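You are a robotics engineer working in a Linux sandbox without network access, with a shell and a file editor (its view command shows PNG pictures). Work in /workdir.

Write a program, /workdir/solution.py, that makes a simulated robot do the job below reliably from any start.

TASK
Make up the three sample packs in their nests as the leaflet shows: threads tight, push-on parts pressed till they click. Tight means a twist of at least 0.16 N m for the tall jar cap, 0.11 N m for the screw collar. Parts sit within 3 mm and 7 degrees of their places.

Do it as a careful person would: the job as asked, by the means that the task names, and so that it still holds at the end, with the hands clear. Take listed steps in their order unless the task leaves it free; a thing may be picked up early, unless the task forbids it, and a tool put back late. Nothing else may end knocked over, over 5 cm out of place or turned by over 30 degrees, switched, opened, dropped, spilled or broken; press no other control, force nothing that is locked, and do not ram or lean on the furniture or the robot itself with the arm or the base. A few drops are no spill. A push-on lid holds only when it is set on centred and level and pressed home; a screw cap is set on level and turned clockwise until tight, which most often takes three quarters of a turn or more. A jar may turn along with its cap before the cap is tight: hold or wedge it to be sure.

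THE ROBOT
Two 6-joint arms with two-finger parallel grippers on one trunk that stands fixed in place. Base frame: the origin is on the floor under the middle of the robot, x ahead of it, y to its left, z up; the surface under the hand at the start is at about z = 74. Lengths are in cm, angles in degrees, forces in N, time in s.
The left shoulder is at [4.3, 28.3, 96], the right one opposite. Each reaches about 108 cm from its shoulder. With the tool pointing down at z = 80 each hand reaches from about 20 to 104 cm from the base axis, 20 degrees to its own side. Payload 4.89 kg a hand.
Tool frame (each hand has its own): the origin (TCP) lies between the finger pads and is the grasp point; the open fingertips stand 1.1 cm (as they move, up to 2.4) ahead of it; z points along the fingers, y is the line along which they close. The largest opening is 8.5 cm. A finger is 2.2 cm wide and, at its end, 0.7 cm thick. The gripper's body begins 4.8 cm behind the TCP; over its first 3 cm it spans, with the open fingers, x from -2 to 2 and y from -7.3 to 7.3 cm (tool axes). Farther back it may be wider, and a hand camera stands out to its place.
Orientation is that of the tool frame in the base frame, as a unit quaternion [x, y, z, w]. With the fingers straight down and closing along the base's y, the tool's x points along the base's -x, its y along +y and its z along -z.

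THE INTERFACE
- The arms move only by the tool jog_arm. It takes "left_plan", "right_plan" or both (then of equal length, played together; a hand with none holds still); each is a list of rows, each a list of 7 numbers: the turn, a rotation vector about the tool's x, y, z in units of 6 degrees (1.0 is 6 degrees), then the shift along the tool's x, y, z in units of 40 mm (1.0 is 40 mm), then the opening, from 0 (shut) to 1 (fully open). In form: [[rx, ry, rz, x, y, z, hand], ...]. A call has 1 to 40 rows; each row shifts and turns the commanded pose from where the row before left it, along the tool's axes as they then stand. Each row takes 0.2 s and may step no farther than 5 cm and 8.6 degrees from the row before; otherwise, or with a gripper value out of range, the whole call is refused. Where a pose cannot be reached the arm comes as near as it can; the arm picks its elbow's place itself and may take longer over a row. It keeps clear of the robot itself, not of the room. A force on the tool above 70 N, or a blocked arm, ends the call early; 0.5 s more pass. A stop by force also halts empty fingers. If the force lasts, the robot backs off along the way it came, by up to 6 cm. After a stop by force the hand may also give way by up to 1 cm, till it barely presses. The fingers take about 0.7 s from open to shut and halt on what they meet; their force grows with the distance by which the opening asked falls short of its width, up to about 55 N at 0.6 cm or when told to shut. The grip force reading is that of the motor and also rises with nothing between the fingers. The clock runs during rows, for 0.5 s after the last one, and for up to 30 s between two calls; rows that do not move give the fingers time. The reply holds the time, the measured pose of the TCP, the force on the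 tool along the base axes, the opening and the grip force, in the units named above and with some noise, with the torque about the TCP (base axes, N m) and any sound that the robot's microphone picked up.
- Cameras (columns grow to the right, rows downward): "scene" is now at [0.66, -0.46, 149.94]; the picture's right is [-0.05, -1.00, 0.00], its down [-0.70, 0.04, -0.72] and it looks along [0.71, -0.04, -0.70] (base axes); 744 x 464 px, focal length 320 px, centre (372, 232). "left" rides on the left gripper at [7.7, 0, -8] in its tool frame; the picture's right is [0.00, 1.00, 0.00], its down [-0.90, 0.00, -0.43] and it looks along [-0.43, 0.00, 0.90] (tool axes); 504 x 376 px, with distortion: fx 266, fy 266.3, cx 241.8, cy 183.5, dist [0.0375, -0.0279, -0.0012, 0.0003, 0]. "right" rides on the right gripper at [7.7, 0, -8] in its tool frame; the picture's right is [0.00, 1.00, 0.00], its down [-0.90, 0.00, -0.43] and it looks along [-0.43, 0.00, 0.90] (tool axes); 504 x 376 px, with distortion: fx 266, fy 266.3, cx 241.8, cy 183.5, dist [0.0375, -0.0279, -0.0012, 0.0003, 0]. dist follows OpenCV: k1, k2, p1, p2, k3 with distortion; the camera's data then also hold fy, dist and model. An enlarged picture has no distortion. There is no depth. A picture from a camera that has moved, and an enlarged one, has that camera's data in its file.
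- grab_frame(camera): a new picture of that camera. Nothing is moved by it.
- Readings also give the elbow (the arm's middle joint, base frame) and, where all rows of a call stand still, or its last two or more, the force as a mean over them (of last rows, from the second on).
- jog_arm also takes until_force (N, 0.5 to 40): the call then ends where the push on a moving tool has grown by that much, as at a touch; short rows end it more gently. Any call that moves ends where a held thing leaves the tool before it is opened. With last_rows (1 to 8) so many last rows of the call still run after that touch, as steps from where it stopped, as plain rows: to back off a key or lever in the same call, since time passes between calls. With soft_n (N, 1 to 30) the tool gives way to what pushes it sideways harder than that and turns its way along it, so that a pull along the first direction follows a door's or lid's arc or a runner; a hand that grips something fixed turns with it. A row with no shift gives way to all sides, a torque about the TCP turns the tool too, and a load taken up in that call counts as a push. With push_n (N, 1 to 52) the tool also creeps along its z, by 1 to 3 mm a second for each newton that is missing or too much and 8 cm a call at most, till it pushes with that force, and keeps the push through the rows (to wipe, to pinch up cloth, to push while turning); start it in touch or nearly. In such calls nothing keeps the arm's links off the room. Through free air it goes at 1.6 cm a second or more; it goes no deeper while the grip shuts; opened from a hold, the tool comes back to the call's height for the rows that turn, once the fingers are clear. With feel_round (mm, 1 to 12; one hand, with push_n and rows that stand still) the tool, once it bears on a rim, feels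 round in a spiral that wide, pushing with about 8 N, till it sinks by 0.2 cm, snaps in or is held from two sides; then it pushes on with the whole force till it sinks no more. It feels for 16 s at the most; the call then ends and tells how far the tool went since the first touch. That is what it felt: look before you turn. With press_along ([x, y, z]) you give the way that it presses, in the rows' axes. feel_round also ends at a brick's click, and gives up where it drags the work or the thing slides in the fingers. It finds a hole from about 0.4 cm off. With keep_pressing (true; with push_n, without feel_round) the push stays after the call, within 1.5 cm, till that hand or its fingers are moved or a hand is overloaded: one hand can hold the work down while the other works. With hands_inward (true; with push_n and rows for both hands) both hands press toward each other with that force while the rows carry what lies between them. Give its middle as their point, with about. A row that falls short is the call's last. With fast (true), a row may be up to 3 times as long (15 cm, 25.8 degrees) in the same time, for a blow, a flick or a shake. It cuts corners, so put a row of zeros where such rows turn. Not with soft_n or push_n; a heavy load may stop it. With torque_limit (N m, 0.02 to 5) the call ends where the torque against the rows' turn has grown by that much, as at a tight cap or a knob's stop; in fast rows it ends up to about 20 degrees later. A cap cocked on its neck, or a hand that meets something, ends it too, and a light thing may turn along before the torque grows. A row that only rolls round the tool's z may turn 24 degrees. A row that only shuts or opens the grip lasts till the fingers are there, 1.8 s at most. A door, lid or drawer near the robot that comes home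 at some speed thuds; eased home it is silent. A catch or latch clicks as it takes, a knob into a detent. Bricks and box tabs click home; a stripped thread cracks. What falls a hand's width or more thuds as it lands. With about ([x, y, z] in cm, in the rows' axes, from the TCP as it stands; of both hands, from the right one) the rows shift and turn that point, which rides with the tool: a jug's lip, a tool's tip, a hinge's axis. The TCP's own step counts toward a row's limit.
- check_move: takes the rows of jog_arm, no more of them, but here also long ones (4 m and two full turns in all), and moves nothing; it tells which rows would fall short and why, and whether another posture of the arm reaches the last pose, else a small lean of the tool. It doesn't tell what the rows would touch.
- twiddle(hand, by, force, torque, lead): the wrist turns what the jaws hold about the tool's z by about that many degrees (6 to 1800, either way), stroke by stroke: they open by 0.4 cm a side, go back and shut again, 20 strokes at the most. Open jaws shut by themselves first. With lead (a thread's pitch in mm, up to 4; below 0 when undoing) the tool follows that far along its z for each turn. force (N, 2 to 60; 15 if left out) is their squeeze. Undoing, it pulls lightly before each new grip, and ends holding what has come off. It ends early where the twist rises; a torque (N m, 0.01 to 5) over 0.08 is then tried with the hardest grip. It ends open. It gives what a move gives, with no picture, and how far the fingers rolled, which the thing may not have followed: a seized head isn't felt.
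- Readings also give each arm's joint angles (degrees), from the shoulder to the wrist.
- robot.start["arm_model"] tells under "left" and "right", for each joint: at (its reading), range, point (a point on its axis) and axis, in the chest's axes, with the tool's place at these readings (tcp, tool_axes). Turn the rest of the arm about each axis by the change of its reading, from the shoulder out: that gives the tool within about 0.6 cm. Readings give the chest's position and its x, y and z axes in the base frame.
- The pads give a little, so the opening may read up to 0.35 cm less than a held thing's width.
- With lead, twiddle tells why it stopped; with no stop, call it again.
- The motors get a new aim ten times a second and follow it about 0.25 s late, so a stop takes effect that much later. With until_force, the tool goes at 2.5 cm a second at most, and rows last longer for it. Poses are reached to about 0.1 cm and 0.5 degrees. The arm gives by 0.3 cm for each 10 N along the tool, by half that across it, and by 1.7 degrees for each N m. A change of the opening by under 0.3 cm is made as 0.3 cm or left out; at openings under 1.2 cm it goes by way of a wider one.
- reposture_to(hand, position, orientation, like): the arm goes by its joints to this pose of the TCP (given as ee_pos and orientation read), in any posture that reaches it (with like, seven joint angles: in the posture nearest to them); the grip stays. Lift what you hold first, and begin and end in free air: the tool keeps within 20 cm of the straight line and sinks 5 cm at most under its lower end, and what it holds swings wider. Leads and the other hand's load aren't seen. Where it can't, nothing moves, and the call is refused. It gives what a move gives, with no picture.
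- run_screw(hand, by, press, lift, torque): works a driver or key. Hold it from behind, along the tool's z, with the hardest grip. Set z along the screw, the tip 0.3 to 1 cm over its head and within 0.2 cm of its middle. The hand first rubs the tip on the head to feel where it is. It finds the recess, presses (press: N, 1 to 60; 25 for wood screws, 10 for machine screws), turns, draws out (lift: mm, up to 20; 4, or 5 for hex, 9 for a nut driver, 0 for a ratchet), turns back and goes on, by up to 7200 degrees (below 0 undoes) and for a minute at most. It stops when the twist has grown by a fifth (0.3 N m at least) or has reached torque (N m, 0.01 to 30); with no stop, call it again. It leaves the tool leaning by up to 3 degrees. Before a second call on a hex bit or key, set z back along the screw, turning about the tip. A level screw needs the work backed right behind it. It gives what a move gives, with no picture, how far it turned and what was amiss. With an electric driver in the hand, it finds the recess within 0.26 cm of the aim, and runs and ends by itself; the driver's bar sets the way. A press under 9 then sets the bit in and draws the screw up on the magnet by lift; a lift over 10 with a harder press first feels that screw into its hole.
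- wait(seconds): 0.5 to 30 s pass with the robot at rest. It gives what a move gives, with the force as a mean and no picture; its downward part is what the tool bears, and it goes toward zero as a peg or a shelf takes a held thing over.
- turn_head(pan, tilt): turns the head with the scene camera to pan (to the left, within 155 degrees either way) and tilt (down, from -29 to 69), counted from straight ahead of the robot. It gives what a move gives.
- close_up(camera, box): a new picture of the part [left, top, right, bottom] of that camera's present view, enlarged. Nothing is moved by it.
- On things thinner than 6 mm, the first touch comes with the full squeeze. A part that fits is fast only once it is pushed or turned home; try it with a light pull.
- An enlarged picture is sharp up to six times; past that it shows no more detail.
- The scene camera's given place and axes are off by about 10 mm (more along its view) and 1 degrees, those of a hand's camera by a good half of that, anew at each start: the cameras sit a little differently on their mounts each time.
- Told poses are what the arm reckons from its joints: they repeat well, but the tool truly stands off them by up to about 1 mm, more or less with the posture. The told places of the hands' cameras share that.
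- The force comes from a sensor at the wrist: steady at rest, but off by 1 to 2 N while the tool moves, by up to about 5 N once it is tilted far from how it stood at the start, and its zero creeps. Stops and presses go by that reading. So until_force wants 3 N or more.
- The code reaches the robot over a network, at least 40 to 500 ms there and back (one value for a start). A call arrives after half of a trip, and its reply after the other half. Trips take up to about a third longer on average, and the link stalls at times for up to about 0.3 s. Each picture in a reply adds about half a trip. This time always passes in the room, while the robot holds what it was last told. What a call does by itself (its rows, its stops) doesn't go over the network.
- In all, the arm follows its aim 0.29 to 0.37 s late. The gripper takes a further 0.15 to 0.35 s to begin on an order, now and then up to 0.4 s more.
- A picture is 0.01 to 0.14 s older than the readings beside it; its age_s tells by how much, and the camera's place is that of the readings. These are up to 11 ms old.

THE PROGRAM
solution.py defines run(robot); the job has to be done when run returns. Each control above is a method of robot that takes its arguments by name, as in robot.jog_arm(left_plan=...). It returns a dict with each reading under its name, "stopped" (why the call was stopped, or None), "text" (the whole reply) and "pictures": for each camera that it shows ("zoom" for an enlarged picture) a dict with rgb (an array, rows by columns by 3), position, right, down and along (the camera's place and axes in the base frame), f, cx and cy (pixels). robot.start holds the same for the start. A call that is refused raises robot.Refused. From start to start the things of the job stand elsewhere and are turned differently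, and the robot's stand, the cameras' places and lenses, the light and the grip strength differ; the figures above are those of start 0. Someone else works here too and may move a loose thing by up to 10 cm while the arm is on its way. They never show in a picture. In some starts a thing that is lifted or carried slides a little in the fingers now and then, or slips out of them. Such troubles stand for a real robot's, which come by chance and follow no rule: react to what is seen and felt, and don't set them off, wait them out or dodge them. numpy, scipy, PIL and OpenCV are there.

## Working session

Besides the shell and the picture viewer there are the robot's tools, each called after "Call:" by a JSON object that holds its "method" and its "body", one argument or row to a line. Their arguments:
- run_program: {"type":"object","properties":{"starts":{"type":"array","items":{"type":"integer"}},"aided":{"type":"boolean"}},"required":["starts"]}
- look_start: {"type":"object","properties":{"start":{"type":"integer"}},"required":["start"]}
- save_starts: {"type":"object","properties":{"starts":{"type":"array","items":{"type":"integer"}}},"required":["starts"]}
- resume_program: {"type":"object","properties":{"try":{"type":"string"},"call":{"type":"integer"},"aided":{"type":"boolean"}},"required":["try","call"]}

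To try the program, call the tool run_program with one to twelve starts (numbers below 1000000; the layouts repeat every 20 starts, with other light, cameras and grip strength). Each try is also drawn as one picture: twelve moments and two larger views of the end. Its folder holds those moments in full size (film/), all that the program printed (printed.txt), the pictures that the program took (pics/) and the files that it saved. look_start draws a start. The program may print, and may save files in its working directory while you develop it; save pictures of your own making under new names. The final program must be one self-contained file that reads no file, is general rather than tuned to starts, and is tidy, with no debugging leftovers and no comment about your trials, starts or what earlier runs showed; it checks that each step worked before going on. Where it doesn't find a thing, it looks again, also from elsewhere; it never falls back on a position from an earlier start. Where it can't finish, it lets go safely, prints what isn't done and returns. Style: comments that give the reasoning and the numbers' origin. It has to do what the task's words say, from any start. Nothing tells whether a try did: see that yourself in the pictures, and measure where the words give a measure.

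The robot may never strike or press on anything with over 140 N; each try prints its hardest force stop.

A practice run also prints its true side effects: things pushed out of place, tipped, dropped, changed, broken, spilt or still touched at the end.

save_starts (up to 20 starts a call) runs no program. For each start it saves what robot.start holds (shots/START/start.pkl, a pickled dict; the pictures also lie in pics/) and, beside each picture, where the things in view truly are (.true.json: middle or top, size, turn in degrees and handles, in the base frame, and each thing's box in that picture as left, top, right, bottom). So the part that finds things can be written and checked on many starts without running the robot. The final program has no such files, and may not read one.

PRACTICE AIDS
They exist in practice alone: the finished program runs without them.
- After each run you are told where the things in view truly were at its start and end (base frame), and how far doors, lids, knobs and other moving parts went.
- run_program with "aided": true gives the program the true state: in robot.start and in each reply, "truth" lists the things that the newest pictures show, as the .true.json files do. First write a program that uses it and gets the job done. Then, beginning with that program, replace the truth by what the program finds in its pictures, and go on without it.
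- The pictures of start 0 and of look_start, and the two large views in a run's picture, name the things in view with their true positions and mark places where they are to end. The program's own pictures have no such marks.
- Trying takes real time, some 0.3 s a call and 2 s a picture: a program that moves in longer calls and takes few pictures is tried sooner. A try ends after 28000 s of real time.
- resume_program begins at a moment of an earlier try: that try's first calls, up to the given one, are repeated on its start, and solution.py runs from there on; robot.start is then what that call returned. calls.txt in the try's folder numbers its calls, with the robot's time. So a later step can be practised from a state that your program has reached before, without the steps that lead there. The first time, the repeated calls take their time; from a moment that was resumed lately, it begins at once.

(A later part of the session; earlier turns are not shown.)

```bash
        rim = mouth + 2.5 * np.array([(1, 1, 0), (1, -1, 0), (-1, 1, 0), (-1, -1, 0), (0, 0, -1.2)])
        view = arm.look(np.vstack([apply(arm.frame @ arm.hold, part.shape.points), rim]), 0.7)
        self.check_hold(arm, view)
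        part.frame = arm.frame @ arm.hold
        below = Group(bench.pack(part) or [bench.fixture], mouth)
        moved, share = view.measure(below, np.eye(4), [0.08, 0.08, 0.03, 0, 0, 0], behind=[part])
        seat = bench.seat(part)
        return shift(*(seat - goal)[:3, 3] + (share > 0.4) * moved[:3, 3] * [1, 1, 0]) @ goal

    def insert(self, arm, goal):
        """Lowers the part until it meets resistance; True if that is where it should be."""
        part = arm.load

        def tool(height):
            return shift(z=height) @ goal @ inverse(arm.hold)

        def left():
            return (arm.frame @ arm.hold)[2, 3] - goal[2, 3] - part.short

        arm.move([tool(part.entry + 0.5)], step=1.0)
        arm.trim(tool(part.entry + 0.5))
        # A leaning hand's finger corners reach the rim 1.5 cm sooner.
        allowed = 0.33 + 1.5 * (tilt(tool(0)) < 170)
        # A chamfer that guides the part adds some newtons of drag, so a stop is tried again harder.
        for force in (5, 12):
            arm.follow([tool(part.short - 0.35)], step=0.25, until_force=force)
            if left() < allowed:
                return True
        arm.rest(3, push_n=10, feel_round=3)
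        arm.follow([shift(z=-max(left(), 0) - 0.3) @ arm.frame], step=0.25, until_force=8)
        return left() < allowed

    def press(self, arm):
        """Pushes the held part, harder each time, until it clicks."""
        for force in (20, 35, 50):
            if self.clicked():
                break
            arm.rest(8, push_n=force)
        return self.clicked()

    def clicked(self):
        return any(sound in self.readings["text"] for sound in ("snap", "click"))

    def roll_range(self, arm, axis):
        """How far the hand can roll back and ahead round a pack, in degrees clockwise."""
        part, rolls = arm.load, np.arange(-320, 321, 8)
        frames = [axis @ spin(z=-roll) @ inverse(axis) @ shift(z=-0.3) @ arm.frame for roll in rolls]
        costs = self.bench.crowding(arm, frames, part.width + 1.0, self.bench.pack(part))[0]
        last = arm.joints[5] - arm.axes[5, 2] * rolls
        blocked = (costs > 1) | (last < arm.limits[5, 0]) | (last > arm.limits[5, 1])
        return (max(rolls[blocked & (rolls < 0)], default=-328) + 8,
                min(rolls[blocked & (rolls > 0)], default=328) - 8)

    def screw(self, arm):
        """Turns the held cap clockwise, stroke by stroke, until the wrist feels it tight.

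        The pocket keeps the square container from turning along.
        """
        part = arm.load
        axis = pose(at=(arm.frame @ arm.hold)[:3, 3])
        # Nearly twice the twist asked for allows for the sensor's 0.03 N m and the thread's drag.
        wanted, turned, near = 1.8 * part.twist + 0.02, 0.0, False
        # The threads take some two turns; one that takes five has not caught.
        while turned < 1800:
            back, ahead = self.roll_range(arm, axis)
            if ahead < 16:
                arm.load = None
                arm.jaws(part.width + 1.0)
                arm.jog([[0, 0, back / 6 / 14, 0, 0, 0]] * 14 + [[0] * 6])
                arm.trim(shift(*axis[:2, 3], arm.frame[2, 3]) @ spin(z=yaw(arm.frame @ DOWN)) @ DOWN)
                arm.hold = inverse(arm.frame) @ shift(*axis[:2, 3], arm.frame[2, 3] - tip(part.width) - part.bite)
                arm.jaws(0)
                arm.load = part
                if back > -16:
                    return False
                continue
            # A stop by torque overshoots and springs back, so the last degrees go in small steps.
            before = arm.joints[5]
            rolls = [4, 4, 4] if near else range(8, ahead + 1, 8)
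            frames = [axis @ spin(z=-roll) @ inverse(axis) @ arm.frame for roll in rolls]
            stopped = arm.follow(frames, **({} if near else {"push_n": 5, "torque_limit": 0.09}))
            turned += max(abs(arm.joints[5] - before), 4)
            twist = arm.read("wrist_torque")[2]
            if near and twist > wanted:
                return True
            near = bool(stopped) or twist > 0.08
        return False

    def assemble(self, arm, goal):
        """Brings the held part to its seat, fits it and lets go; True if the hand felt it go home."""
        part = arm.load
        for _ in range(3):
            self.travel(arm, shift(z=part.entry + 1.3) @ goal @ inverse(arm.hold))
            goal = self.line_up(arm, goal)
            if self.insert(arm, goal):
                home = self.press(arm) if part.clicks else self.screw(arm) if part.twist else True
                if home or part.twist:
                    self.release(arm)
                    return home
        raise Trouble(f"the {part.name} does not go onto its seat")

    def check(self, arm, part):
        """Looks at the fitted part, from the front if it has one; True if it sits as it should."""
        bench, seat = self.bench, self.bench.seat(part)
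        part.frame = seat @ spin(z=0 if part.label or part.period else yaw(inverse(seat) @ part.frame))
        if part.label or part.shape is PISTON:
            turns = yaw(seat) + np.array([0, 15, -15])
            target = apply(seat, (0, 0, np.mean(part.label[:2]) if part.label else 4))
            self.aim(arm, target, turns, 38, [17, 19, 22, 25])
        view = arm.look(apply(seat, part.shape.points), 1.5)
        if part.shape is PISTON:
            return self.check_piston(view, part)
        turn = 2 if part.period else 0
        frame, share = view.measure(part.shape, part.frame, [0.08, 0.08, 0.2, 1, 1, turn],
                                    behind=[bench.fixture, *bench.pack(part)])
        if share < 0.4:
            part.frame, part.upset = None, True
            return False
        part.frame = frame
        if part.label and part.period and view.label_on_face(part, 0) is False:
            part.front_known = False
        elif part.label and not part.period:
            label = view.label_on_round(part)
            part.frame, part.front_known = frame @ spin(z=label[0] if label else 0), bool(label and label[1])
        error = inverse(seat) @ part.frame
        turned = abs(yaw(error)) if part.label or part.period else 0
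        # The task allows 3 mm and 7 degrees; this leaves room for the measurement's own error.
        return (np.linalg.norm(error[:3, 3]) < 0.27 and tilt(error) < 4 and turned < 4
                and (part.front_known or not part.label))

    def check_piston(self, view, part):
        return True

    def let_go(self):
        """After a mishap: sets down what is still held and takes the hand up."""
        arm = self.active
        if arm is None:
            return
        part = arm.load
        if part and arm.read("finger_gap") < 0.5:
            # It is looked for under the place where it left the fingers.
            part.frame = shift(*(arm.frame @ arm.hold)[:2, 3], TABLE)
            part.upset, part.front_known, arm.load, self.bench.held = True, False, None, None
        elif part:
            spot = self.bench.free_spots(arm, part, 1)[0]
            held = arm.frame @ arm.hold
            lowest = apply(pose(held[:3, :3]), part.shape.points)[:, 2].min()
            self.set_down(arm, pose(held[:3, :3], spot - [0, 0, lowest]))
        elif arm.opening == 0:
            arm.jaws(float(arm.read("finger_gap")) + 1.5)

    def fit(self, part):
        for _ in range(8):
            try:
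                self.find(part)
                arm = self.arm_for(part.frame[:3, 3])
                if part.label and not part.front_known and tilt(part.frame) < 20:
                    self.find_front(arm, part)
                plan = self.plan(arm, part)
                self.take(arm, part, plan)
                if not plan.final:
                    self.set_down(arm, plan.goal)
                    continue
                felt = self.assemble(arm, plan.goal)
                if self.check(arm, part) and felt:
                    part.frame, part.fitted = self.bench.seat(part), True
                    return
                print(f"the {part.name} does not sit as it should")
                if part.clicks or part.twist:
                    return
            except Trouble as trouble:
                print(f"trying again: {trouble}")
                self.let_go()

    def work(self):
        self.survey()
        for part in self.bench.parts:
            before = self.bench.parts[:self.bench.parts.index(part)]
            if all(other.fitted for other in before if other.nest == part.nest):
                self.fit(part)
        self.park()


def run(robot):
    job = Job(robot)
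    try:
        job.work()
    except (Trouble, robot.Refused) as trouble:
        print(f"stopped: {trouble}")
    missing = [part.name for part in job.bench.parts if not part.fitted]
    print("not done: " + ", ".join(missing) if missing else "all three packs are made up")
E
sed -i 's/^from dataclasses import dataclass$/from dataclasses import dataclass\nfrom itertools import product/; s/^from scipy.spatial.transform import Rotation$/from scipy.optimize import least_squares\nfrom scipy.spatial.transform import Rotation/' a_geom.py
python3 - <<'E'
s=open('f_job.py').read()
s=s.replace("        hold[1, 3] -= apply(hold, plan.grip[:3, 3] * [0, 0, 1] - [0, 0, 0])[1] * 0 + apply(hold, part.shape.middle)[1]\n","        hold[1, 3] -= apply(hold, part.shape.middle)[1]\n")
open('f_job.py','w').write(s)
E
cat > /tmp/a.py <<'E'
exec(open('/workdir/dev/load.py').read())
ims=[]
for s in range(1,7):
    d=pickle.load(open(f'/workdir/runs/012_start{s}/data.pkl','rb')); t0=time.time()
    class R: start=d['start']
    j=Job(R); seen=j.read_scene([d['scene']]+d['tiles'],True); b=j.bench
    t=d['truth']['leaflet']; L=shift(*t['centre'][:2])@spin(z=t['yaw']+90)@shift(-9.65)
    E={p.name:(p.frame[:2,3]-d['truth'][p.name]['centre'][:2]) for p in b.parts if p.frame is not None}
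    m=np.median(list(E.values()),0)
    print(s,round(time.time()-t0,1),m,'leaflet',(b.leaflet.frame-L)[:2,3]-m,round(yaw(b.leaflet.frame)-yaw(L)),'fx',b.fixture.frame[:2,3]-m,yaw(b.fixture.frame).round(),len(E),[(n,(e-m).round(1)) for n,e in E.items() if np.hypot(*(e-m))>1.2])
    H=b.heights(); im=cv2.applyColorMap(np.uint8(np.clip((H-70)*8,0,255)),cv2.COLORMAP_TURBO)[...,::-1].copy(); im[(H==0)&(b.mat>0)]=(0,80,0); ims.append(im)
sheet(ims,3,sc=.6)
E
python3 /tmp/a.py
```

```text
1 2.0 [ 1.28 -0.91] leaflet [0.408 1.159] -1 fx [63.841 -8.697] -2.0 13 []
2 1.8 [-1.441 -1.341] leaflet [-1.098 -0.16 ] -3 fx [73.692  6.035] -2.0 13 [('blue overcap', array([ 1.1, -0.8]))]
3 2.1 [ 0.232 -1.05 ] leaflet [-0.175  0.209] 1 fx [74.02  -9.195] 0.0 13 [('airless pump', array([ 0.8, -1.4]))]
4 2.3 [-0.405  0.301] leaflet [-0.131 -0.722] 1 fx [68.658 -9.07 ] 2.0 13 []
5 2.5 [0.64 0.28] leaflet [-1.334  1.187] -3 fx [63.641 -8.679] 2.0 13 [('spout head', array([ 1.4, -0.6]))]
6 2.7 [ 2.791 -0.5  ] leaflet [0.772 1.436] 2 fx [59.268 -8.768] 2.0 13 [('airless barrel', array([ 1.2, -0.9])), ('dip tube pump', array([ 1.7, -0.4])), ('follower piston', array([ 1.1, -0.6]))]
```

View /tmp/a.png

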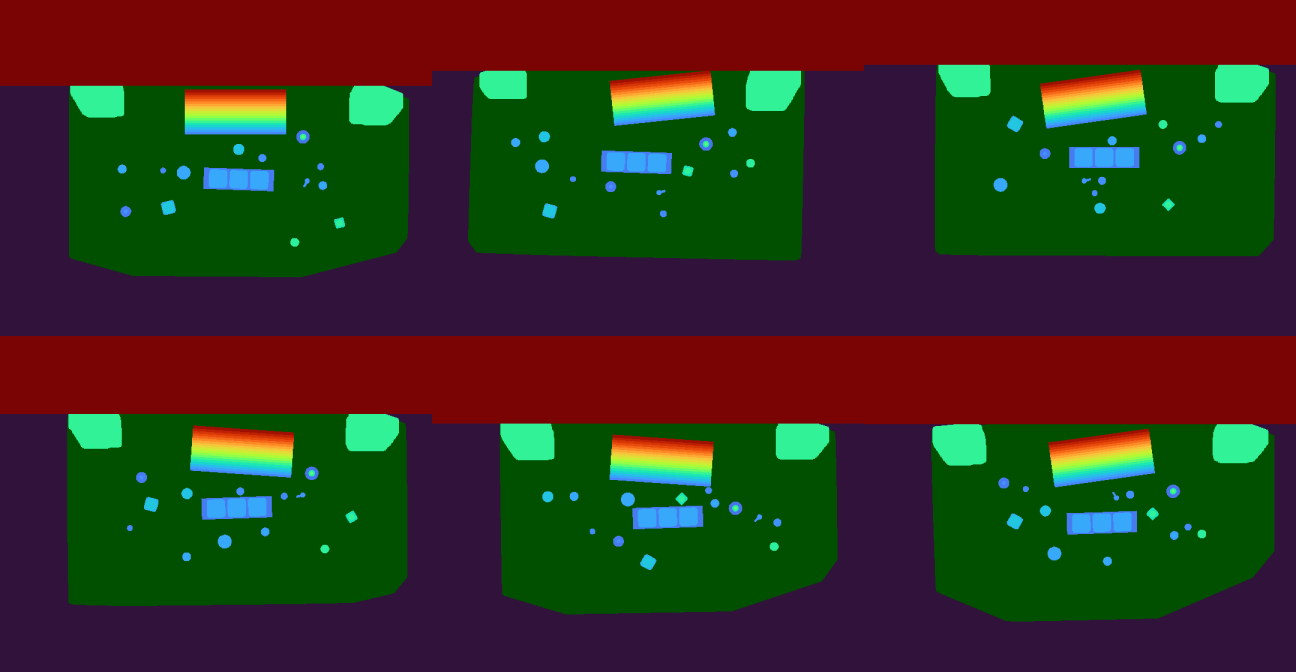

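```bash
cd /workdir; wc -l src/*.py; cat src/a_geom.py src/b_parts.py
```

```text
  225 src/a_geom.py
  153 src/b_parts.py
  260 src/c_view.py
  195 src/d_arm.py
  184 src/e_bench.py
  554 src/f_job.py
 1571 total
from dataclasses import dataclass
from itertools import product

import cv2
import numpy as np
from scipy.optimize import least_squares
from scipy.spatial.transform import Rotation

cv2.setNumThreads(1)

# ---------------------------------------------------------------------------
# Poses: 4 x 4 matrices, centimetres and degrees
# ---------------------------------------------------------------------------


def pose(turn=np.eye(3), at=(0, 0, 0)):
    matrix = np.eye(4)
    matrix[:3, :3], matrix[:3, 3] = turn, at
    return matrix


def shift(x=0.0, y=0.0, z=0.0):
    return pose(at=(x, y, z))


def spin(x=0.0, y=0.0, z=0.0):
    return pose(Rotation.from_rotvec([x, y, z], degrees=True).as_matrix())


def nudge(six):
    """A small pose from three shifts and a rotation vector."""
    return shift(*six[:3]) @ spin(*six[3:])


def inverse(frame):
    return pose(frame[:3, :3].T, -frame[:3, :3].T @ frame[:3, 3])


def apply(frame, points):
    return np.asarray(points, float) @ frame[:3, :3].T + frame[:3, 3]


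def rotvec(frame):
    return Rotation.from_matrix(frame[..., :3, :3]).as_rotvec(degrees=True)


def tilt(frame):
    return np.degrees(np.arccos(np.clip(frame[2, 2], -1, 1)))


def yaw(frame):
    """The turn about the vertical that is left once the tilt is taken out."""
    return np.degrees(np.arctan2(frame[1, 0] - frame[0, 1], frame[0, 0] + frame[1, 1]))


def wrap(angle, period=360):
    return (angle + period / 2) % period - period / 2


def apart(one, other):
    return np.linalg.norm(one[:2, 3] - other[:2, 3])


# ---------------------------------------------------------------------------
# Shapes
# ---------------------------------------------------------------------------


class Solid:
    """A turned body, or with `corner` (a radius) a square one, about the z axis.

    The profile lists (radius, height) counter-clockwise. A third number breaks
    that edge: above zero it is a fillet's radius, below zero a chamfer's width.
    """

    CELL = 0.02

    def __init__(self, profile, corner=None, place=np.eye(4)):
        points, creases = [], []
        for i, (r, z, *edge) in enumerate(profile):
            here = np.array([r, z], float)
            back, on = (np.array(profile[(i + k) % len(profile)][:2]) - here for k in (-1, 1))
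            back, on = back / np.linalg.norm(back), on / np.linalg.norm(on)
            if not edge:
                points.append(here)
                creases.append(r > 0 and back[0] * on[1] - back[1] * on[0] < -0.7)
            elif edge[0] < 0:
                points += [here - edge[0] * back, here - edge[0] * on]
                creases += [False, False]
            else:
                for t in np.radians(np.linspace(0, 90, 5)):
                    points.append(here + edge[0] * (back * (1 - np.sin(t)) + on * (1 - np.cos(t))))
                creases += [False, False, True, False, False]
        self.profile = np.array(points + points[:1])
        self.creases, self.place = np.array(creases), place
        radius, self.low = self.profile[:, 0].max(), self.profile[:, 1].min()
        self.flat = 0.0 if corner is None else radius - corner
        if corner is None:
            angles, feet = np.linspace(0, 360, 49), np.zeros((49, 2))
        else:
            side = [(0, u) for u in np.linspace(-1, 1, 8)[:-1]] + [(a, 1) for a in range(0, 90, 18)]
            ring = [(90 * k + a, apply(spin(z=90 * k), (1, u, 0))[:2]) for k in range(4) for a, u in side]
            angles, feet = (np.array(column) for column in zip(*ring, ring[0]))
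        self.out = np.stack([np.cos(np.radians(angles)), np.sin(np.radians(angles))], 1)
        r, z = self.profile.T[:, :, None, None]
        across = feet * np.minimum(r, self.flat) + self.out * np.maximum(r - self.flat, 0)
        self.mesh = np.concatenate([across, z + 0 * across[..., :1]], 2)
        run = np.diff(self.profile, axis=0)
        dr, dz = (run / np.linalg.norm(run, axis=1, keepdims=True)).T[:, :, None, None]
        self.normals = np.concatenate([dz * self.out, -dr + 0 * self.out[:, :1]], 2)
        self.rings = apply(place, self.mesh)
        cells = np.int32(np.round((self.profile - [0, self.low]) / self.CELL)) + [0, 2]
        section = cv2.fillPoly(np.zeros(cells.max(0)[::-1] + 3, np.uint8), [np.int32(cells)], 1)
        self.section = cv2.erode(section, np.ones((3, 3))) > 0

    def contains(self, points):
        points = apply(inverse(self.place), points)
        r = np.linalg.norm(np.maximum(abs(points[..., :2]) - self.flat, 0), axis=-1) + self.flat
        rows, columns = self.section.shape
        row = np.clip(((points[..., 2] - self.low) / self.CELL + 2.5).astype(int), 0, rows - 1)
        return self.section[row, np.minimum((r / self.CELL + 0.5).astype(int), columns - 1)]

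    def edges(self, eye):
        """Points and tangents of the lines that a camera at `eye` sees as edges."""
        facing = ((apply(inverse(self.place), eye) - self.mesh[:-1]) * self.normals).sum(2)
        front, before = facing > 0, np.roll(facing > 0, 1, 0)
        convex = np.cross(np.roll(self.normals[:, 0], 1, 0), self.normals[:, 0])[:, 1:2] < 0
        real = self.profile[:-1, :1] > 0
        rims = (front != before) & convex & real | front & before & self.creases[:, None]
        i, j = np.nonzero(rims[:, :-1])
        points, tangents = [self.mesh[i, j]], [np.c_[-self.out[j, 1], self.out[j, 0], 0 * j]]
        flanks = (front[:, :-1] != front[:, 1:]) & (self.normals[:, :1, 0] > 0.3) & real
        for i, j in zip(*np.nonzero(flanks)):
            share = facing[i, j] / (facing[i, j] - facing[i, j + 1])
            low, high = self.mesh[i:i + 2, j] * (1 - share) + self.mesh[i:i + 2, j + 1] * share
            length = np.linalg.norm(high - low)
            count = int(length / 0.2)
            points.append(low + (np.arange(count)[:, None] + 0.5) / max(count, 1) * (high - low))
            tangents.append(np.tile((high - low) / length, (count, 1)))
        return apply(self.place, np.vstack(points)), np.vstack(tangents) @ self.place[:3, :3].T


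class Shape:
    """A rigid thing made of solids; its origin is the middle of its foot."""

    def __init__(self, *solids):
        self.solids = solids
        self.points = np.vstack([solid.rings[:, ::2].reshape(-1, 3) for solid in solids])
        self.height = self.points[:, 2].max()
        self.middle = np.array([0, 0, self.height / 2])
        self.size = np.linalg.norm(self.points - self.middle, axis=1).max()

    def slices(self, frame):
        """Convex pieces whose union is the shape with its holes filled."""
        for solid in self.solids:
            rings = apply(frame, solid.rings)
            for i in np.nonzero(solid.normals[:, 0, 0] > 0.01)[0]:
                yield rings[i:i + 2].reshape(-1, 3)

    def edges(self, frame, eye):
        local = apply(inverse(frame), eye)
        points, tangents = map(np.vstack, zip(*(solid.edges(local) for solid in self.solids)))
        points, tangents = apply(frame, points), tangents @ frame[:3, :3].T
        seen = ~self.hides(frame, points, eye)
        return points[seen], tangents[seen]

    def hides(self, frame, points, eye):
        """Which points lie behind the shape: their rays are followed in steps of 1 mm."""
        points, eye = apply(inverse(frame), points), apply(inverse(frame), eye)
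        rays = (eye - points) / np.linalg.norm(eye - points, axis=1, keepdims=True)
        nearest = ((self.middle - points) * rays).sum(1)
        steps = np.maximum(nearest[:, None] + np.arange(-self.size, self.size, 0.1), 0.15)
        samples = points[:, None] + rays[:, None] * steps[..., None]
        return np.any([solid.contains(samples).any(1) for solid in self.solids], 0)


class Group:
    """Things that are measured as one, given by their poses on the bench."""

    def __init__(self, things, middle):
        self.things, self.middle = things, middle

    def edges(self, frame, eye):
        found = []
        for thing in self.things:
            points, tangents = thing.shape.edges(frame @ thing.frame, eye)
            hidden = [other.shape.hides(frame @ other.frame, points, eye)
                      for other in self.things if other is not thing]
            seen = ~np.any([np.zeros(len(points), bool)] + hidden, 0)
            found.append((points[seen], tangents[seen]))
        return tuple(map(np.vstack, zip(*found)))


# The sizes below were measured on the parts with the hand cameras and the jaws.
JAR = Shape(
    Solid([(0, 0), (2.6, 0, -0.12), (2.6, 3.7, -0.12), (0, 3.7)], corner=0.9),
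    Solid([(1.935, 3.0), (2.3, 3.0), (2.3, 4.7, 0.1), (1.935, 4.7, 0.1)]))
POD = Shape(Solid([(0, 0), (1.9, 0, -0.2), (1.9, 4.2), (2.19, 4.2), (2.19, 4.4, 0.06),
                   (1.6, 4.4, 0.06), (1.6, 3.3), (0, 3.3)]))
DISC = Shape(Solid([(0, 0), (1.57, 0, -0.12), (1.57, 0.6), (2.15, 0.6), (2.15, 0.85, 0.04),
                    (0.68, 0.85), (0.68, 2.0, 0.1), (0, 2.0)]))
CAP = Shape(Solid([(0, 2.8), (2.38, 2.8), (2.38, 0, 0.08), (2.75, 0, 0.05), (2.75, 3.1, 0.2), (0, 3.1)]))
BOTTLE = Shape(
    Solid([(0, 0), (1.9, 0, -0.12), (1.9, 6.7, -0.12), (0, 6.7)], corner=0.55),
    Solid([(0.8, 6.0), (1.2, 6.0), (1.2, 8.0, 0.1), (0.8, 8.0, 0.1)]))
DIP_PUMP = Shape(Solid([(0, 0), (0.25, 0, 0.08), (0.25, 3.6), (0.77, 4.5), (0.77, 6.5), (1.1, 6.5),
                        (1.1, 6.7, 0.04), (0.65, 6.7), (0.65, 8.1, 0.1), (0.34, 8.1),
                        (0.34, 9.0, 0.12), (0, 9.0)]))
COLLAR = Shape(Solid([(0.7, 1.6), (1.27, 1.6), (1.27, 0, 0.06), (1.55, 0, 0.03), (1.55, 1.9, 0.15),
                      (0.7, 1.9, 0.03)]))
SPOUT = Shape(
    Solid([(0, 1.0), (0.35, 1.0), (0.35, 0, 0.08), (0.95, 0, 0.03), (0.95, 2.0, 0.15), (0, 2.0)]),
    Solid([(0, 0.6), (0.35, 0.6), (0.35, 2.65, 0.08), (0, 2.65)], 0.12, shift(z=1.63) @ spin(y=-90)))
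BARREL = Shape(Solid([(0, 0), (1.7, 0, 0.1), (1.7, 7.8, 0.08), (1.36, 7.8, 0.08), (1.36, 0.4), (0, 0.4)]))
PISTON = Shape(Solid([(0, 0), (1.32, 0, -0.2), (1.32, 1.6, 0.1), (0, 1.6)]))
AIR_PUMP = Shape(Solid([(0, 0), (1.32, 0, -0.13), (1.32, 1.0), (1.7, 1.0), (1.7, 2.0, 0.03), (1.39, 2.0),
                        (1.39, 2.9, 0.1), (0.35, 2.9), (0.35, 3.7, 0.12), (0, 3.7)]))
ACTUATOR = Shape(Solid([(0, 1.0), (0.35, 1.0), (0.35, 0, 0.08), (1.1, 0, 0.03), (1.1, 1.6, 0.2), (0, 1.6)]))
OVERCAP = Shape(Solid([(0, 2.9), (1.44, 2.9), (1.44, 0, 0.05), (1.74, 0, 0.03), (1.74, 3.1, 0.15), (0, 3.1)]))
STAND = Shape(Solid([(0, 0), (2.7, 0), (2.7, 0.4, 0.1), (1.25, 0.4), (1.25, 6.0), (1.1, 6.0), (1.1, 7.2),
                     (0, 7.2)]))
# The pump hangs in its stand with its foot 0.7 cm up; its head adds to the stand's outline.
HUNG = shift(z=0.7)
FULL_STAND = Shape(*STAND.solids, Solid([(0, 6.7), (0.65, 6.7), (0.65, 8.1), (0.34, 8.1), (0.34, 9.0), (0, 9.0)],
                                        place=HUNG))


class Fixture(Shape):
    """Three blocks on a plate, along y; x points away from the robot."""

    PITCH, TOP, FLOOR = 8.6, 3.0, 1.4

    def __init__(self):
        block = [(0, 0), (3.7, 0), (3.7, self.TOP, -0.1), (0, self.TOP)]
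        plate = [(0, 0), (4.3, 0), (4.3, 0.8), (0, 0.8)]
        super().__init__(*[Solid(block, 1.05, shift(y=k * self.PITCH)) for k in (1, 0, -1)],
                         *[Solid(plate, 0.1, shift(y=y)) for y in (10.2, 3.4, -3.4, -10.2)])
        # White on white, only the feet of the chamfers round blocks and pockets show well.
        points, tangents = [], []
        for k, pocket in zip((1, 0, -1), ((2.64, 0.0), (1.93, 0.0), (1.735, None))):
            for (half, corner), z in (((3.7, 1.05), self.TOP - 0.1), (pocket, self.TOP - 0.15)):
                ring = Solid([(0, 0), (half, 0), (half, z), (0, z)], corner)
                off_corner = np.linalg.norm(ring.rings[2, :, :2], axis=1) < 1.38 * half
                points.append(ring.rings[2, off_corner] + [0, k * self.PITCH, 0])
                tangents.append(np.cross([0, 0, 1], ring.normals[1, off_corner]))
        self.lines = np.vstack(points), np.vstack(tangents)

    def edges(self, frame, eye):
        return apply(frame, self.lines[0]), self.lines[1] @ frame[:3, :3].T


class Board(Shape):
    """The leaflet: 42 cm wide, its top 26.5 cm up and 18.6 cm back. The origin is on its lower edge."""

    def __init__(self):
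        self.rungs = np.array([[(18.6 * t, y, 26.5 * t) for y in (-21, 21)] for t in np.linspace(0, 1, 20)])
        self.height, self.middle, self.size = 26.5, self.rungs.mean((0, 1)), 26.5

    def slices(self, frame):
        for i in range(len(self.rungs) - 1):
            strip = self.rungs[i:i + 2].reshape(-1, 3)
            yield apply(frame, np.vstack([strip, strip * [1, 1, 0]]))


# Colours as log(red / green), log(blue / green) and log(brightness), each less the mat's, which
# takes out light and colour cast. Lit faces, shaded faces and glare have an entry each.
COLOURS = {
    "mat": [(0, 0, 0), (0.01, 0, -0.5)],
    "white": [(0.25, 0.105, 0.5), (0.21, 0.13, -0.2)],
    "paper": [(0.28, 0.05, 0.45), (0.26, 0.04, -0.1)],
    "pink": [(0.52, 0.11, 0.1), (0.75, 0.11, -0.8)],
    "gold": [(0.38, -0.42, 0.2), (0.14, -0.5, -0.4), (0.32, -0.17, 0.9)],
    "brown": [(0.65, -0.25, -0.7), (0.8, -0.45, -0.2), (0.5, -0.12, -0.9)],
    "teal": [(-0.45, 0.02, 0)],
    "sky": [(-0.01, 0.22, -0.1)],
    "blue": [(-0.02, 0.42, 0)],
    "navy": [(-0.25, 0.7, -0.2), (0, 0.62, 0.2)],
    "black": [(0.1, 0.12, -1.25)],
}
PALE = ("white", "paper")
TABLE = 74.0


@dataclass(eq=False)
class Thing:
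    """Something on the bench, and what is known of it."""

    name: str
    shape: Shape
    colours: tuple            # what it mostly shows
    extras: tuple = ()        # what it shows in places: label, glare, shade
    period: int = 0           # degrees of turn after which its outline repeats; 0 if it is round
    frame: np.ndarray = None  # its pose, as last seen
    upset: bool = False       # it fell or was knocked, and may no longer be upright

    def rests(self):
        """The poses in which it may stand or lie over the bench's origin."""
        # It comes to rest at the tilts where its middle is lowest. Tilts about x leave a spout level.
        tilts = np.arange(-180, 180) if self.upset else np.zeros(1)
        drops = np.array([-apply(spin(x=a), self.shape.points - self.shape.middle)[:, 2].min() for a in tilts])
        steady = (drops <= np.roll(drops, 1)) & (drops <= np.roll(drops, -1))
        poses = []
        for angle, drop in zip(tilts[steady], drops[steady]):
            if angle <= 0 or self.period == 360:
                period = 360 if angle % 180 else self.period
                poses += [shift(z=TABLE + drop) @ spin(z=a) @ spin(x=angle) @ shift(*-self.shape.middle)
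                          for a in range(0, period or 1, 15)]
        return poses


@dataclass(eq=False)
class Part(Thing):
    """A part of a pack. Its label or spout is on its -x side, so that it fits with the fixture's yaw."""

    nest: int = 0             # 1, 0 or -1: the fixture's left, middle or right pocket
    seat: float = 0.0         # height of its foot over the pocket's floor, once fitted
    entry: float = 0.0        # how far above that its foot passes the rim that takes it
    width: float = 0.0        # across the place where it is held
    bite: float = 0.0         # height of the fingertips over its foot
    short: float = 0.0        # how far above its seat it is when the hand meets resistance
    clicks: bool = False
    twist: float = 0.0        # N m that make its thread tight
    label: tuple = ()         # lower edge, upper edge and half width of its label
    front_known: bool = False
    fitted: bool = False

    @property
    def girth(self):
        return 2 * self.shape.points[:, 1].max()

    def grip(self, turn, lean=0, back=0.0):
        """The tool's pose in the part's frame, and the width between the pads.

        A leaning hand holds the part where it is widest, or the pads' corners would meet that rim first.
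        The held place lies 0.8 cm up the pads, less `back`.
        """
        height, width = self.bite + 0.8, self.width
        if lean:
            widest = self.shape.points[self.shape.points[:, 1] > self.girth / 2 - 0.01, 2]
            height, width = np.clip(height, widest.min(), widest.max()), self.girth
        return shift(z=height) @ spin(z=turn) @ spin(y=lean) @ DOWN @ shift(z=0.8 - back - tip(width)), width


def leaflet_parts():
    """The parts in the order of the leaflet's steps 2 to 6."""
    return [
        Part("square jar", JAR, ("pink",), ("brown", "black"), 90,
             nest=1, seat=0.0, entry=1.6, width=5.2, bite=2.2, label=(1.7, 2.9, 1.4)),
        Part("square bottle", BOTTLE, ("brown",), PALE + ("black", "pink", "gold"), 90,
             nest=0, seat=0.0, entry=1.6, width=3.8, bite=4.5, label=(2.4, 4.6, 1.2)),
        Part("airless barrel", BARREL, ("sky",), PALE + ("blue",),
             nest=-1, seat=0.0, entry=1.6, width=3.4, bite=5.0, label=(4.3, 6.0, 1.1)),

        # The pod and the piston are let go as the fingertips meet the rim, and slide down alone.
        Part("refill pod", POD, ("teal",), PALE,
             nest=1, seat=0.6, entry=4.1, width=4.38, bite=3.4, short=0.7),
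        Part("dip tube pump", DIP_PUMP, PALE,
             nest=0, seat=1.5, entry=6.5, width=1.3, bite=6.95),
        Part("follower piston", PISTON, ("navy",), ("blue",),
             nest=-1, seat=0.4, entry=7.4, width=2.64, bite=0.7, short=6.7),

        Part("sealing disc", DISC, PALE,
             nest=1, seat=4.35, entry=0.65, width=1.38, bite=1.08),
        Part("screw collar", COLLAR, ("gold",), PALE + ("brown", "black"),
             nest=0, seat=6.66, entry=3.85, width=3.1, bite=0.5, short=0.6, twist=0.11),
        Part("airless pump", AIR_PUMP, PALE, ("sky", "black"),
             nest=-1, seat=6.8, entry=1.0, width=3.4, bite=1.2, short=0.14, clicks=True),

        Part("tall jar cap", CAP, ("gold",), PALE + ("brown",),
             nest=1, seat=3.7, entry=2.65, width=5.5, bite=0.8, short=0.5, twist=0.16),
        Part("spout head", SPOUT, ("black",), (), 360,
             nest=0, seat=9.6, entry=0.9, width=1.9, bite=0.45, short=0.7, clicks=True),
        Part("airless actuator", ACTUATOR, PALE,
             nest=-1, seat=9.7, entry=0.8, width=2.2, bite=0.35, short=0.65, clicks=True),

        Part("blue overcap", OVERCAP, ("blue",), ("sky", "navy"),
             nest=-1, seat=8.8, entry=2.5, width=3.46, bite=0.8, short=0.13, clicks=True),
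    ]
```

```bash
cd /workdir; cat src/c_view.py
```

```text
# ---------------------------------------------------------------------------
# Pictures
# ---------------------------------------------------------------------------


def paint(image, corners, value):
    """Fills the convex hull of some pixel positions."""
    corners = np.int32(np.round(np.clip(corners, -9000, 9000) * 4))
    cv2.fillConvexPoly(image, cv2.convexHull(corners), value, shift=2)


def grow(mask, pixels):
    size = 2 * max(int(round(pixels)), 1) + 1
    return cv2.dilate(mask, cv2.getStructuringElement(cv2.MORPH_ELLIPSE, (size, size)))


class View:
    """A picture without distortion, the pose of its camera, and where it tells nothing."""

    def __init__(self, picture, frame):
        self.frame, self.focal = frame, picture["f"]
        self.centre = np.array([picture["cx"], picture["cy"]]) - 0.5
        self.rgb = cv2.GaussianBlur(picture["rgb"].astype(np.float32), (0, 0), 1.0)
        # The root evens out the grain between bright and dark.
        self.tones = np.sqrt(self.rgb + 8)
        self.blind = np.zeros(self.rgb.shape[:2], np.uint8)
        self.names = self.name_colours()

    @property
    def eye(self):
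        return self.frame[:3, 3]

    def name_colours(self):
        red, green, blue = np.log(self.rgb + 6).transpose(2, 0, 1)
        colour = np.dstack([red - green, blue - green, (red + green + blue) / 3])
        # The mat is the cluster nearest to plain green; white lies twice as far as any cast moves it.
        some, mat = colour[::4, ::4].reshape(-1, 3), np.array([-0.30, -0.08, 4.75])
        for radius in (0.14, 0.10, 0.06):
            near = (np.linalg.norm(some[:, :2] - mat[:2], axis=1) < radius) & (some[:, 2] > 3.9)
            mat = np.median(some[near], axis=0) if near.sum() > 50 else mat
        # Shading changes brightness far more than hue, so brightness counts a quarter.
        weight = np.float32([1, 1, 0.25])
        colour = (colour - np.float32(mat)) * weight
        kinds, samples = zip(*[(k, c) for k, name in enumerate(COLOURS) for c in COLOURS[name]])
        samples = np.float32(samples) * weight
        return np.uint8(kinds)[(colour @ samples.T - (samples ** 2).sum(1) / 2).argmax(2)]

    def showing(self, colours):
        return np.array([name in colours for name in COLOURS])[self.names] & (self.blind == 0)

    def project(self, points, frame=None):
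        local = apply(inverse(self.frame if frame is None else frame), points)
        return self.focal * local[..., :2] / np.maximum(local[..., 2:], 0.5) + self.centre

    def scale(self, point):
        """Pixels per centimetre at a point."""
        return self.focal / max((point - self.eye) @ self.frame[:3, 2], 0.5)

    def on_level(self, pixel, z):
        ray = self.frame[:3, :3] @ [*(pixel - self.centre) / self.focal, 1]
        return self.eye + ray * (z - self.eye[2]) / min(ray[2], -1e-3)

    def pick(self, image, pixels, outside=0):
        column, row = np.moveaxis(np.int32(np.round(np.clip(pixels, -1, 9000))), -1, 0)
        rows, columns = image.shape
        inside = (row >= 0) & (row < rows) & (column >= 0) & (column < columns)
        return np.where(inside, image[row * inside, column * inside], outside)

    def sees(self, points):
        return self.pick(self.blind, self.project(points), 1) == 0

    def tone(self, pixels):
        return cv2.remap(self.tones, np.float32(pixels), None, cv2.INTER_CUBIC,
                         borderMode=cv2.BORDER_REPLICATE)

    def outline(self, pieces, margin):
        """The pixels that some convex pieces cover, with a margin in centimetres."""
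        mask, scales = np.zeros_like(self.blind), []
        for piece in pieces:
            paint(mask, self.project(piece), 1)
            scales.append(self.scale(piece.mean(0)))
        return grow(mask, min(margin * min(scales), 25))

    def match(self, thing, frame, reach):
        """Slides the thing's silhouette by up to `reach` cm to where its colours fill it and no more.

        Returns the pose there and a score: 1 for a perfect match, 0 for none.
        """
        middle = apply(frame, thing.shape.middle)
        scale, pixel = self.scale(middle), self.project(middle)
        outline = [self.project(piece) for piece in thing.shape.slices(frame)]
        rim, reach = max(0.35 * scale, 2), int(reach * scale) + 2
        low = np.int32(np.vstack(outline).min(0) - rim - 2)
        size = np.int32(np.vstack(outline).max(0) + rim + 3) - low
        if size.max() > 1500:
            return frame, 0.0
        inside = np.zeros(size[::-1], np.uint8)
        for piece in outline:
            paint(inside, piece - low, 1)
        ring = grow(inside, rim) - inside
        move = np.float32([[1, 0, reach - low[0]], [0, 1, reach - low[1]]])
        names = cv2.warpAffine(np.where(self.blind, np.uint8(len(COLOURS)), self.names), move,
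                               size + 2 * reach, flags=cv2.INTER_NEAREST, borderValue=len(COLOURS))
        score = 0
        # What is hidden counts a little both ways, so a half-hidden thing is a poor match.
        for mask, own, extra, hidden in ((inside, 1, 0.7, 0.3), (ring, -1, -0.3, -0.2)):
            worth = [own if c in thing.colours else extra * (c in thing.extras) for c in COLOURS]
            score = score + cv2.matchTemplate(np.float32(worth + [hidden])[names],
                                              np.float32(mask / mask.sum()), cv2.TM_CCORR)
        _, best, _, where = cv2.minMaxLoc(score)
        return shift(*self.on_level(pixel + where - reach, middle[2]) - middle) @ frame, best

    def candidates(self, thing, rests):
        """The best pose of a thing, out of those it may rest in, on each patch of its colour."""
        shape, found = thing.shape, []
        patches = cv2.morphologyEx(np.uint8(self.showing(thing.colours)), cv2.MORPH_OPEN, np.ones((3, 3)))
        _, _, stats, middles = cv2.connectedComponentsWithStats(patches)
        for (_, _, width, height, area), pixel in zip(stats[1:], middles[1:]):
            spot = self.on_level(pixel, TABLE + shape.height / 2)
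            scale = self.scale(spot)
            if not (25 < spot[0] < 130 and abs(spot[1]) < 80 and 0.2 < area / (shape.size * scale) ** 2 < 40):
                continue
            reach = min(max(width, height) / scale / 2, 15) + shape.size / 2
            tries = []
            for rest in rests:
                x, y, _ = spot - apply(rest, shape.middle)
                tries.append(self.match(thing, shift(x, y) @ rest, reach))
            frame, score = max(tries, key=lambda entry: entry[1])
            if score > 0.25:
                found.append(self.match(thing, frame, 0.5))
        return found

    def across(self, camera, points, tangents):
        """Pixels of edge points and the unit normals to their edges."""
        pixels = self.project(points, camera)
        along = self.project(points + 0.01 * tangents, camera) - pixels
        return pixels, along[:, ::-1] * [1, -1] / (np.linalg.norm(along, axis=1, keepdims=True) + 1e-9)

    def nearest_edges(self, pixels, normals, reach):
        """The way along each normal to the likeliest edge within `reach` pixels, and how clear it is."""
        steps = np.arange(-reach - 1.5, reach + 1.51, 0.5)
        line = self.tone(pixels[:, None] + steps[:, None] * normals[:, None])
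        change = np.linalg.norm(line[:, 4:] - line[:, :-4], axis=2)
        before, here, after, steps = change[:, :-2], change[:, 1:-1], change[:, 2:], steps[3:-3]
        # A strong edge should not win outright over a clear one that is nearer.
        worth = np.minimum(here, 1.2 + 0.2 * here) * (here >= before) * (here > after)
        best = np.arange(len(pixels)), (worth * np.exp(-0.5 * (steps / reach) ** 2)).argmax(1)
        bend = np.minimum(before[best] - 2 * here[best] + after[best], -1e-6)
        way = steps[best[1]] + np.clip(0.25 * (before[best] - after[best]) / bend, -0.5, 0.5)
        return way, np.clip(worth[best], 0, 1) * (worth[best] > 0.25)

    def measure(self, shape, frame, spread, axes=np.eye(4), behind=()):
        """Fits a shape's edges, starting from `frame`.

        `spread` tells how far off that may be, as shifts along and turns about `axes`;
        `behind` lists things that may hide some of it.
        Returns the pose and the share of the edge points that the picture bears out.
        """
        spread, middle = np.maximum(spread, 1e-3), apply(frame, shape.middle)
        pivot, scale = pose(axes[:3, :3], middle), self.scale(middle)

        def moved(six):
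            return pivot @ nudge(six) @ inverse(pivot)

        def camera(six):
            return inverse(moved(six)) @ self.frame

        def sight(six):
            points, tangents = shape.edges(moved(six) @ frame, self.eye)
            seen = self.sees(points)
            for thing in behind:
                seen &= ~thing.shape.hides(thing.frame, points, self.eye)
            back = inverse(moved(six))
            return self, apply(back, points[seen]), tangents[seen] @ back[:3, :3].T, camera

        six = np.zeros(6)
        _, points, tangents, _ = sight(six)
        if len(points) < 15:
            return frame, 0.0
        # Trial poses first, so that the fit does not settle on a neighbouring edge.
        normals, local = self.across(self.frame, points, tangents)[1], apply(inverse(pivot), points)
        scatter = np.random.default_rng(0).standard_normal((500, 6)) * np.linspace(0, 1.5, 500)[:, None] ** 0.5
        for share, reach in ((1.0, 0.10), (0.35, 0.05)):
            trials = six + share * scatter * spread
            turns = Rotation.from_rotvec(trials[:, 3:], degrees=True).as_matrix()
            pixels = self.project(apply(pivot, local @ turns.transpose(0, 2, 1) + trials[:, None, :3]))
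            step = normals * max(reach * scale, 1.5)
            change = np.linalg.norm(self.tone(pixels + step) - self.tone(pixels - step), axis=2)
            six = trials[((change / (change + 1)).mean(1) - 0.004 * ((trials / spread) ** 2).sum(1)).argmax()]
        for reach in (0.09, 0.05):
            six, share = fit_edges([sight(six)], six, spread, [max(reach * scale, 2.0)] * 2)
        return moved(six) @ frame, share

    def side_points(self, part, azimuths, offsets, heights):
        """Points on a part's flank by height and place, and how squarely the camera faces each."""
        local = [[apply(spin(z=a), (-part.width / 2, y, z)) for a, y in zip(azimuths, offsets)] for z in heights]
        points = apply(part.frame, local)
        normals = np.array([part.frame[:3, :3] @ apply(spin(z=a), (-1, 0, 0)) for a in azimuths])
        rays = (self.eye - points) / np.linalg.norm(self.eye - points, axis=2, keepdims=True)
        return points, (rays * normals).sum(2) * self.sees(points)

    def label_on_face(self, part, azimuth):
        """Whether this face of a square part bears the label; None if it cannot be told from here."""
        low, high, half = part.label
        offsets = np.linspace(-half, half, 40)
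        points, facing = self.side_points(part, [azimuth] * 40, offsets, np.linspace(low, high, 40))
        if facing.min() < 0.25:
            return None
        if "paper" in part.extras:
            return self.pick(self.showing(PALE), self.project(points)).mean() > 0.4
        # The jar has only dark print. Its lines dip below the smooth shading of the face.
        rows = self.tone(self.project(points)).mean((1, 2))
        smooth = np.polyval(np.polyfit(np.arange(40), rows, 2), np.arange(40))
        return np.ptp(rows / smooth) > 0.025

    def label_on_round(self, part):
        """The azimuth of a round part's label and whether both of its edges showed, or None."""
        low, high, half = part.label
        azimuths = np.arange(360)
        points, facing = self.side_points(part, azimuths, 0 * azimuths, np.linspace(low + 0.2, high - 0.2, 12))
        known = facing.min(0) > 0.15
        pale = self.pick(self.showing(PALE), self.project(points)).mean(0)
        covers = abs(wrap(azimuths[:, None] - azimuths)) < np.degrees(2 * half / part.width)
        worth = covers @ (known * (pale - 0.45))
        best = np.flatnonzero(worth > worth.max() - 1e-6)
        middle = best[0] + wrap(best - best[0]).mean()
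        # Glare makes streaks of a few degrees; 15 degrees of paper are the label.
        if worth.max() < 15 * 0.45:
            return None
        return middle, known[abs(wrap(azimuths - middle)) < np.degrees(2 * half / part.width) + 4].all()


def fit_edges(sights, values, spread, reaches):
    """Robust least squares that lays model edges on picture edges.

    Each sight is a view, edge points, their tangents and the camera's pose as a function of the
    values. `spread` ties the values to zero. Returns the values and the share of points matched.
    """
    # Edge points next to each other err alike, so each counts as if good to 1.5 pixels only.
    tie = np.diag((1.5 / np.asarray(spread)) ** 2)
    for reach in reaches:
        slopes, ways, weights = [], [], []
        for view, points, tangents, camera in sights:
            if len(points) < 15:
                return values, 0.0
            pixels, normals = view.across(camera(values), points, tangents)
            way, weight = view.nearest_edges(pixels, normals, reach)
            slopes.append([((view.project(points, camera(values + step)) - pixels) * normals).sum(1) / 1e-4
                           for step in 1e-4 * np.eye(len(values))])
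            ways.append(way)
            weights.append(weight)
        slopes, ways, weights = np.hstack(slopes), np.hstack(ways), np.hstack(weights)
        change = np.zeros(len(values))
        for slack in (0.6, 0.6, 0.3, 0.3, 0.3):
            trust = weights / (1 + ((ways - change @ slopes) / (0.4 + slack * reach)) ** 2) ** 2
            change = np.linalg.solve((slopes * trust) @ slopes.T + tie, slopes @ (trust * ways) - tie @ values)
        values = values + change
    return values, np.mean((weights > 0) & (abs(ways - change @ slopes) < 0.4 + 0.4 * reach))
```

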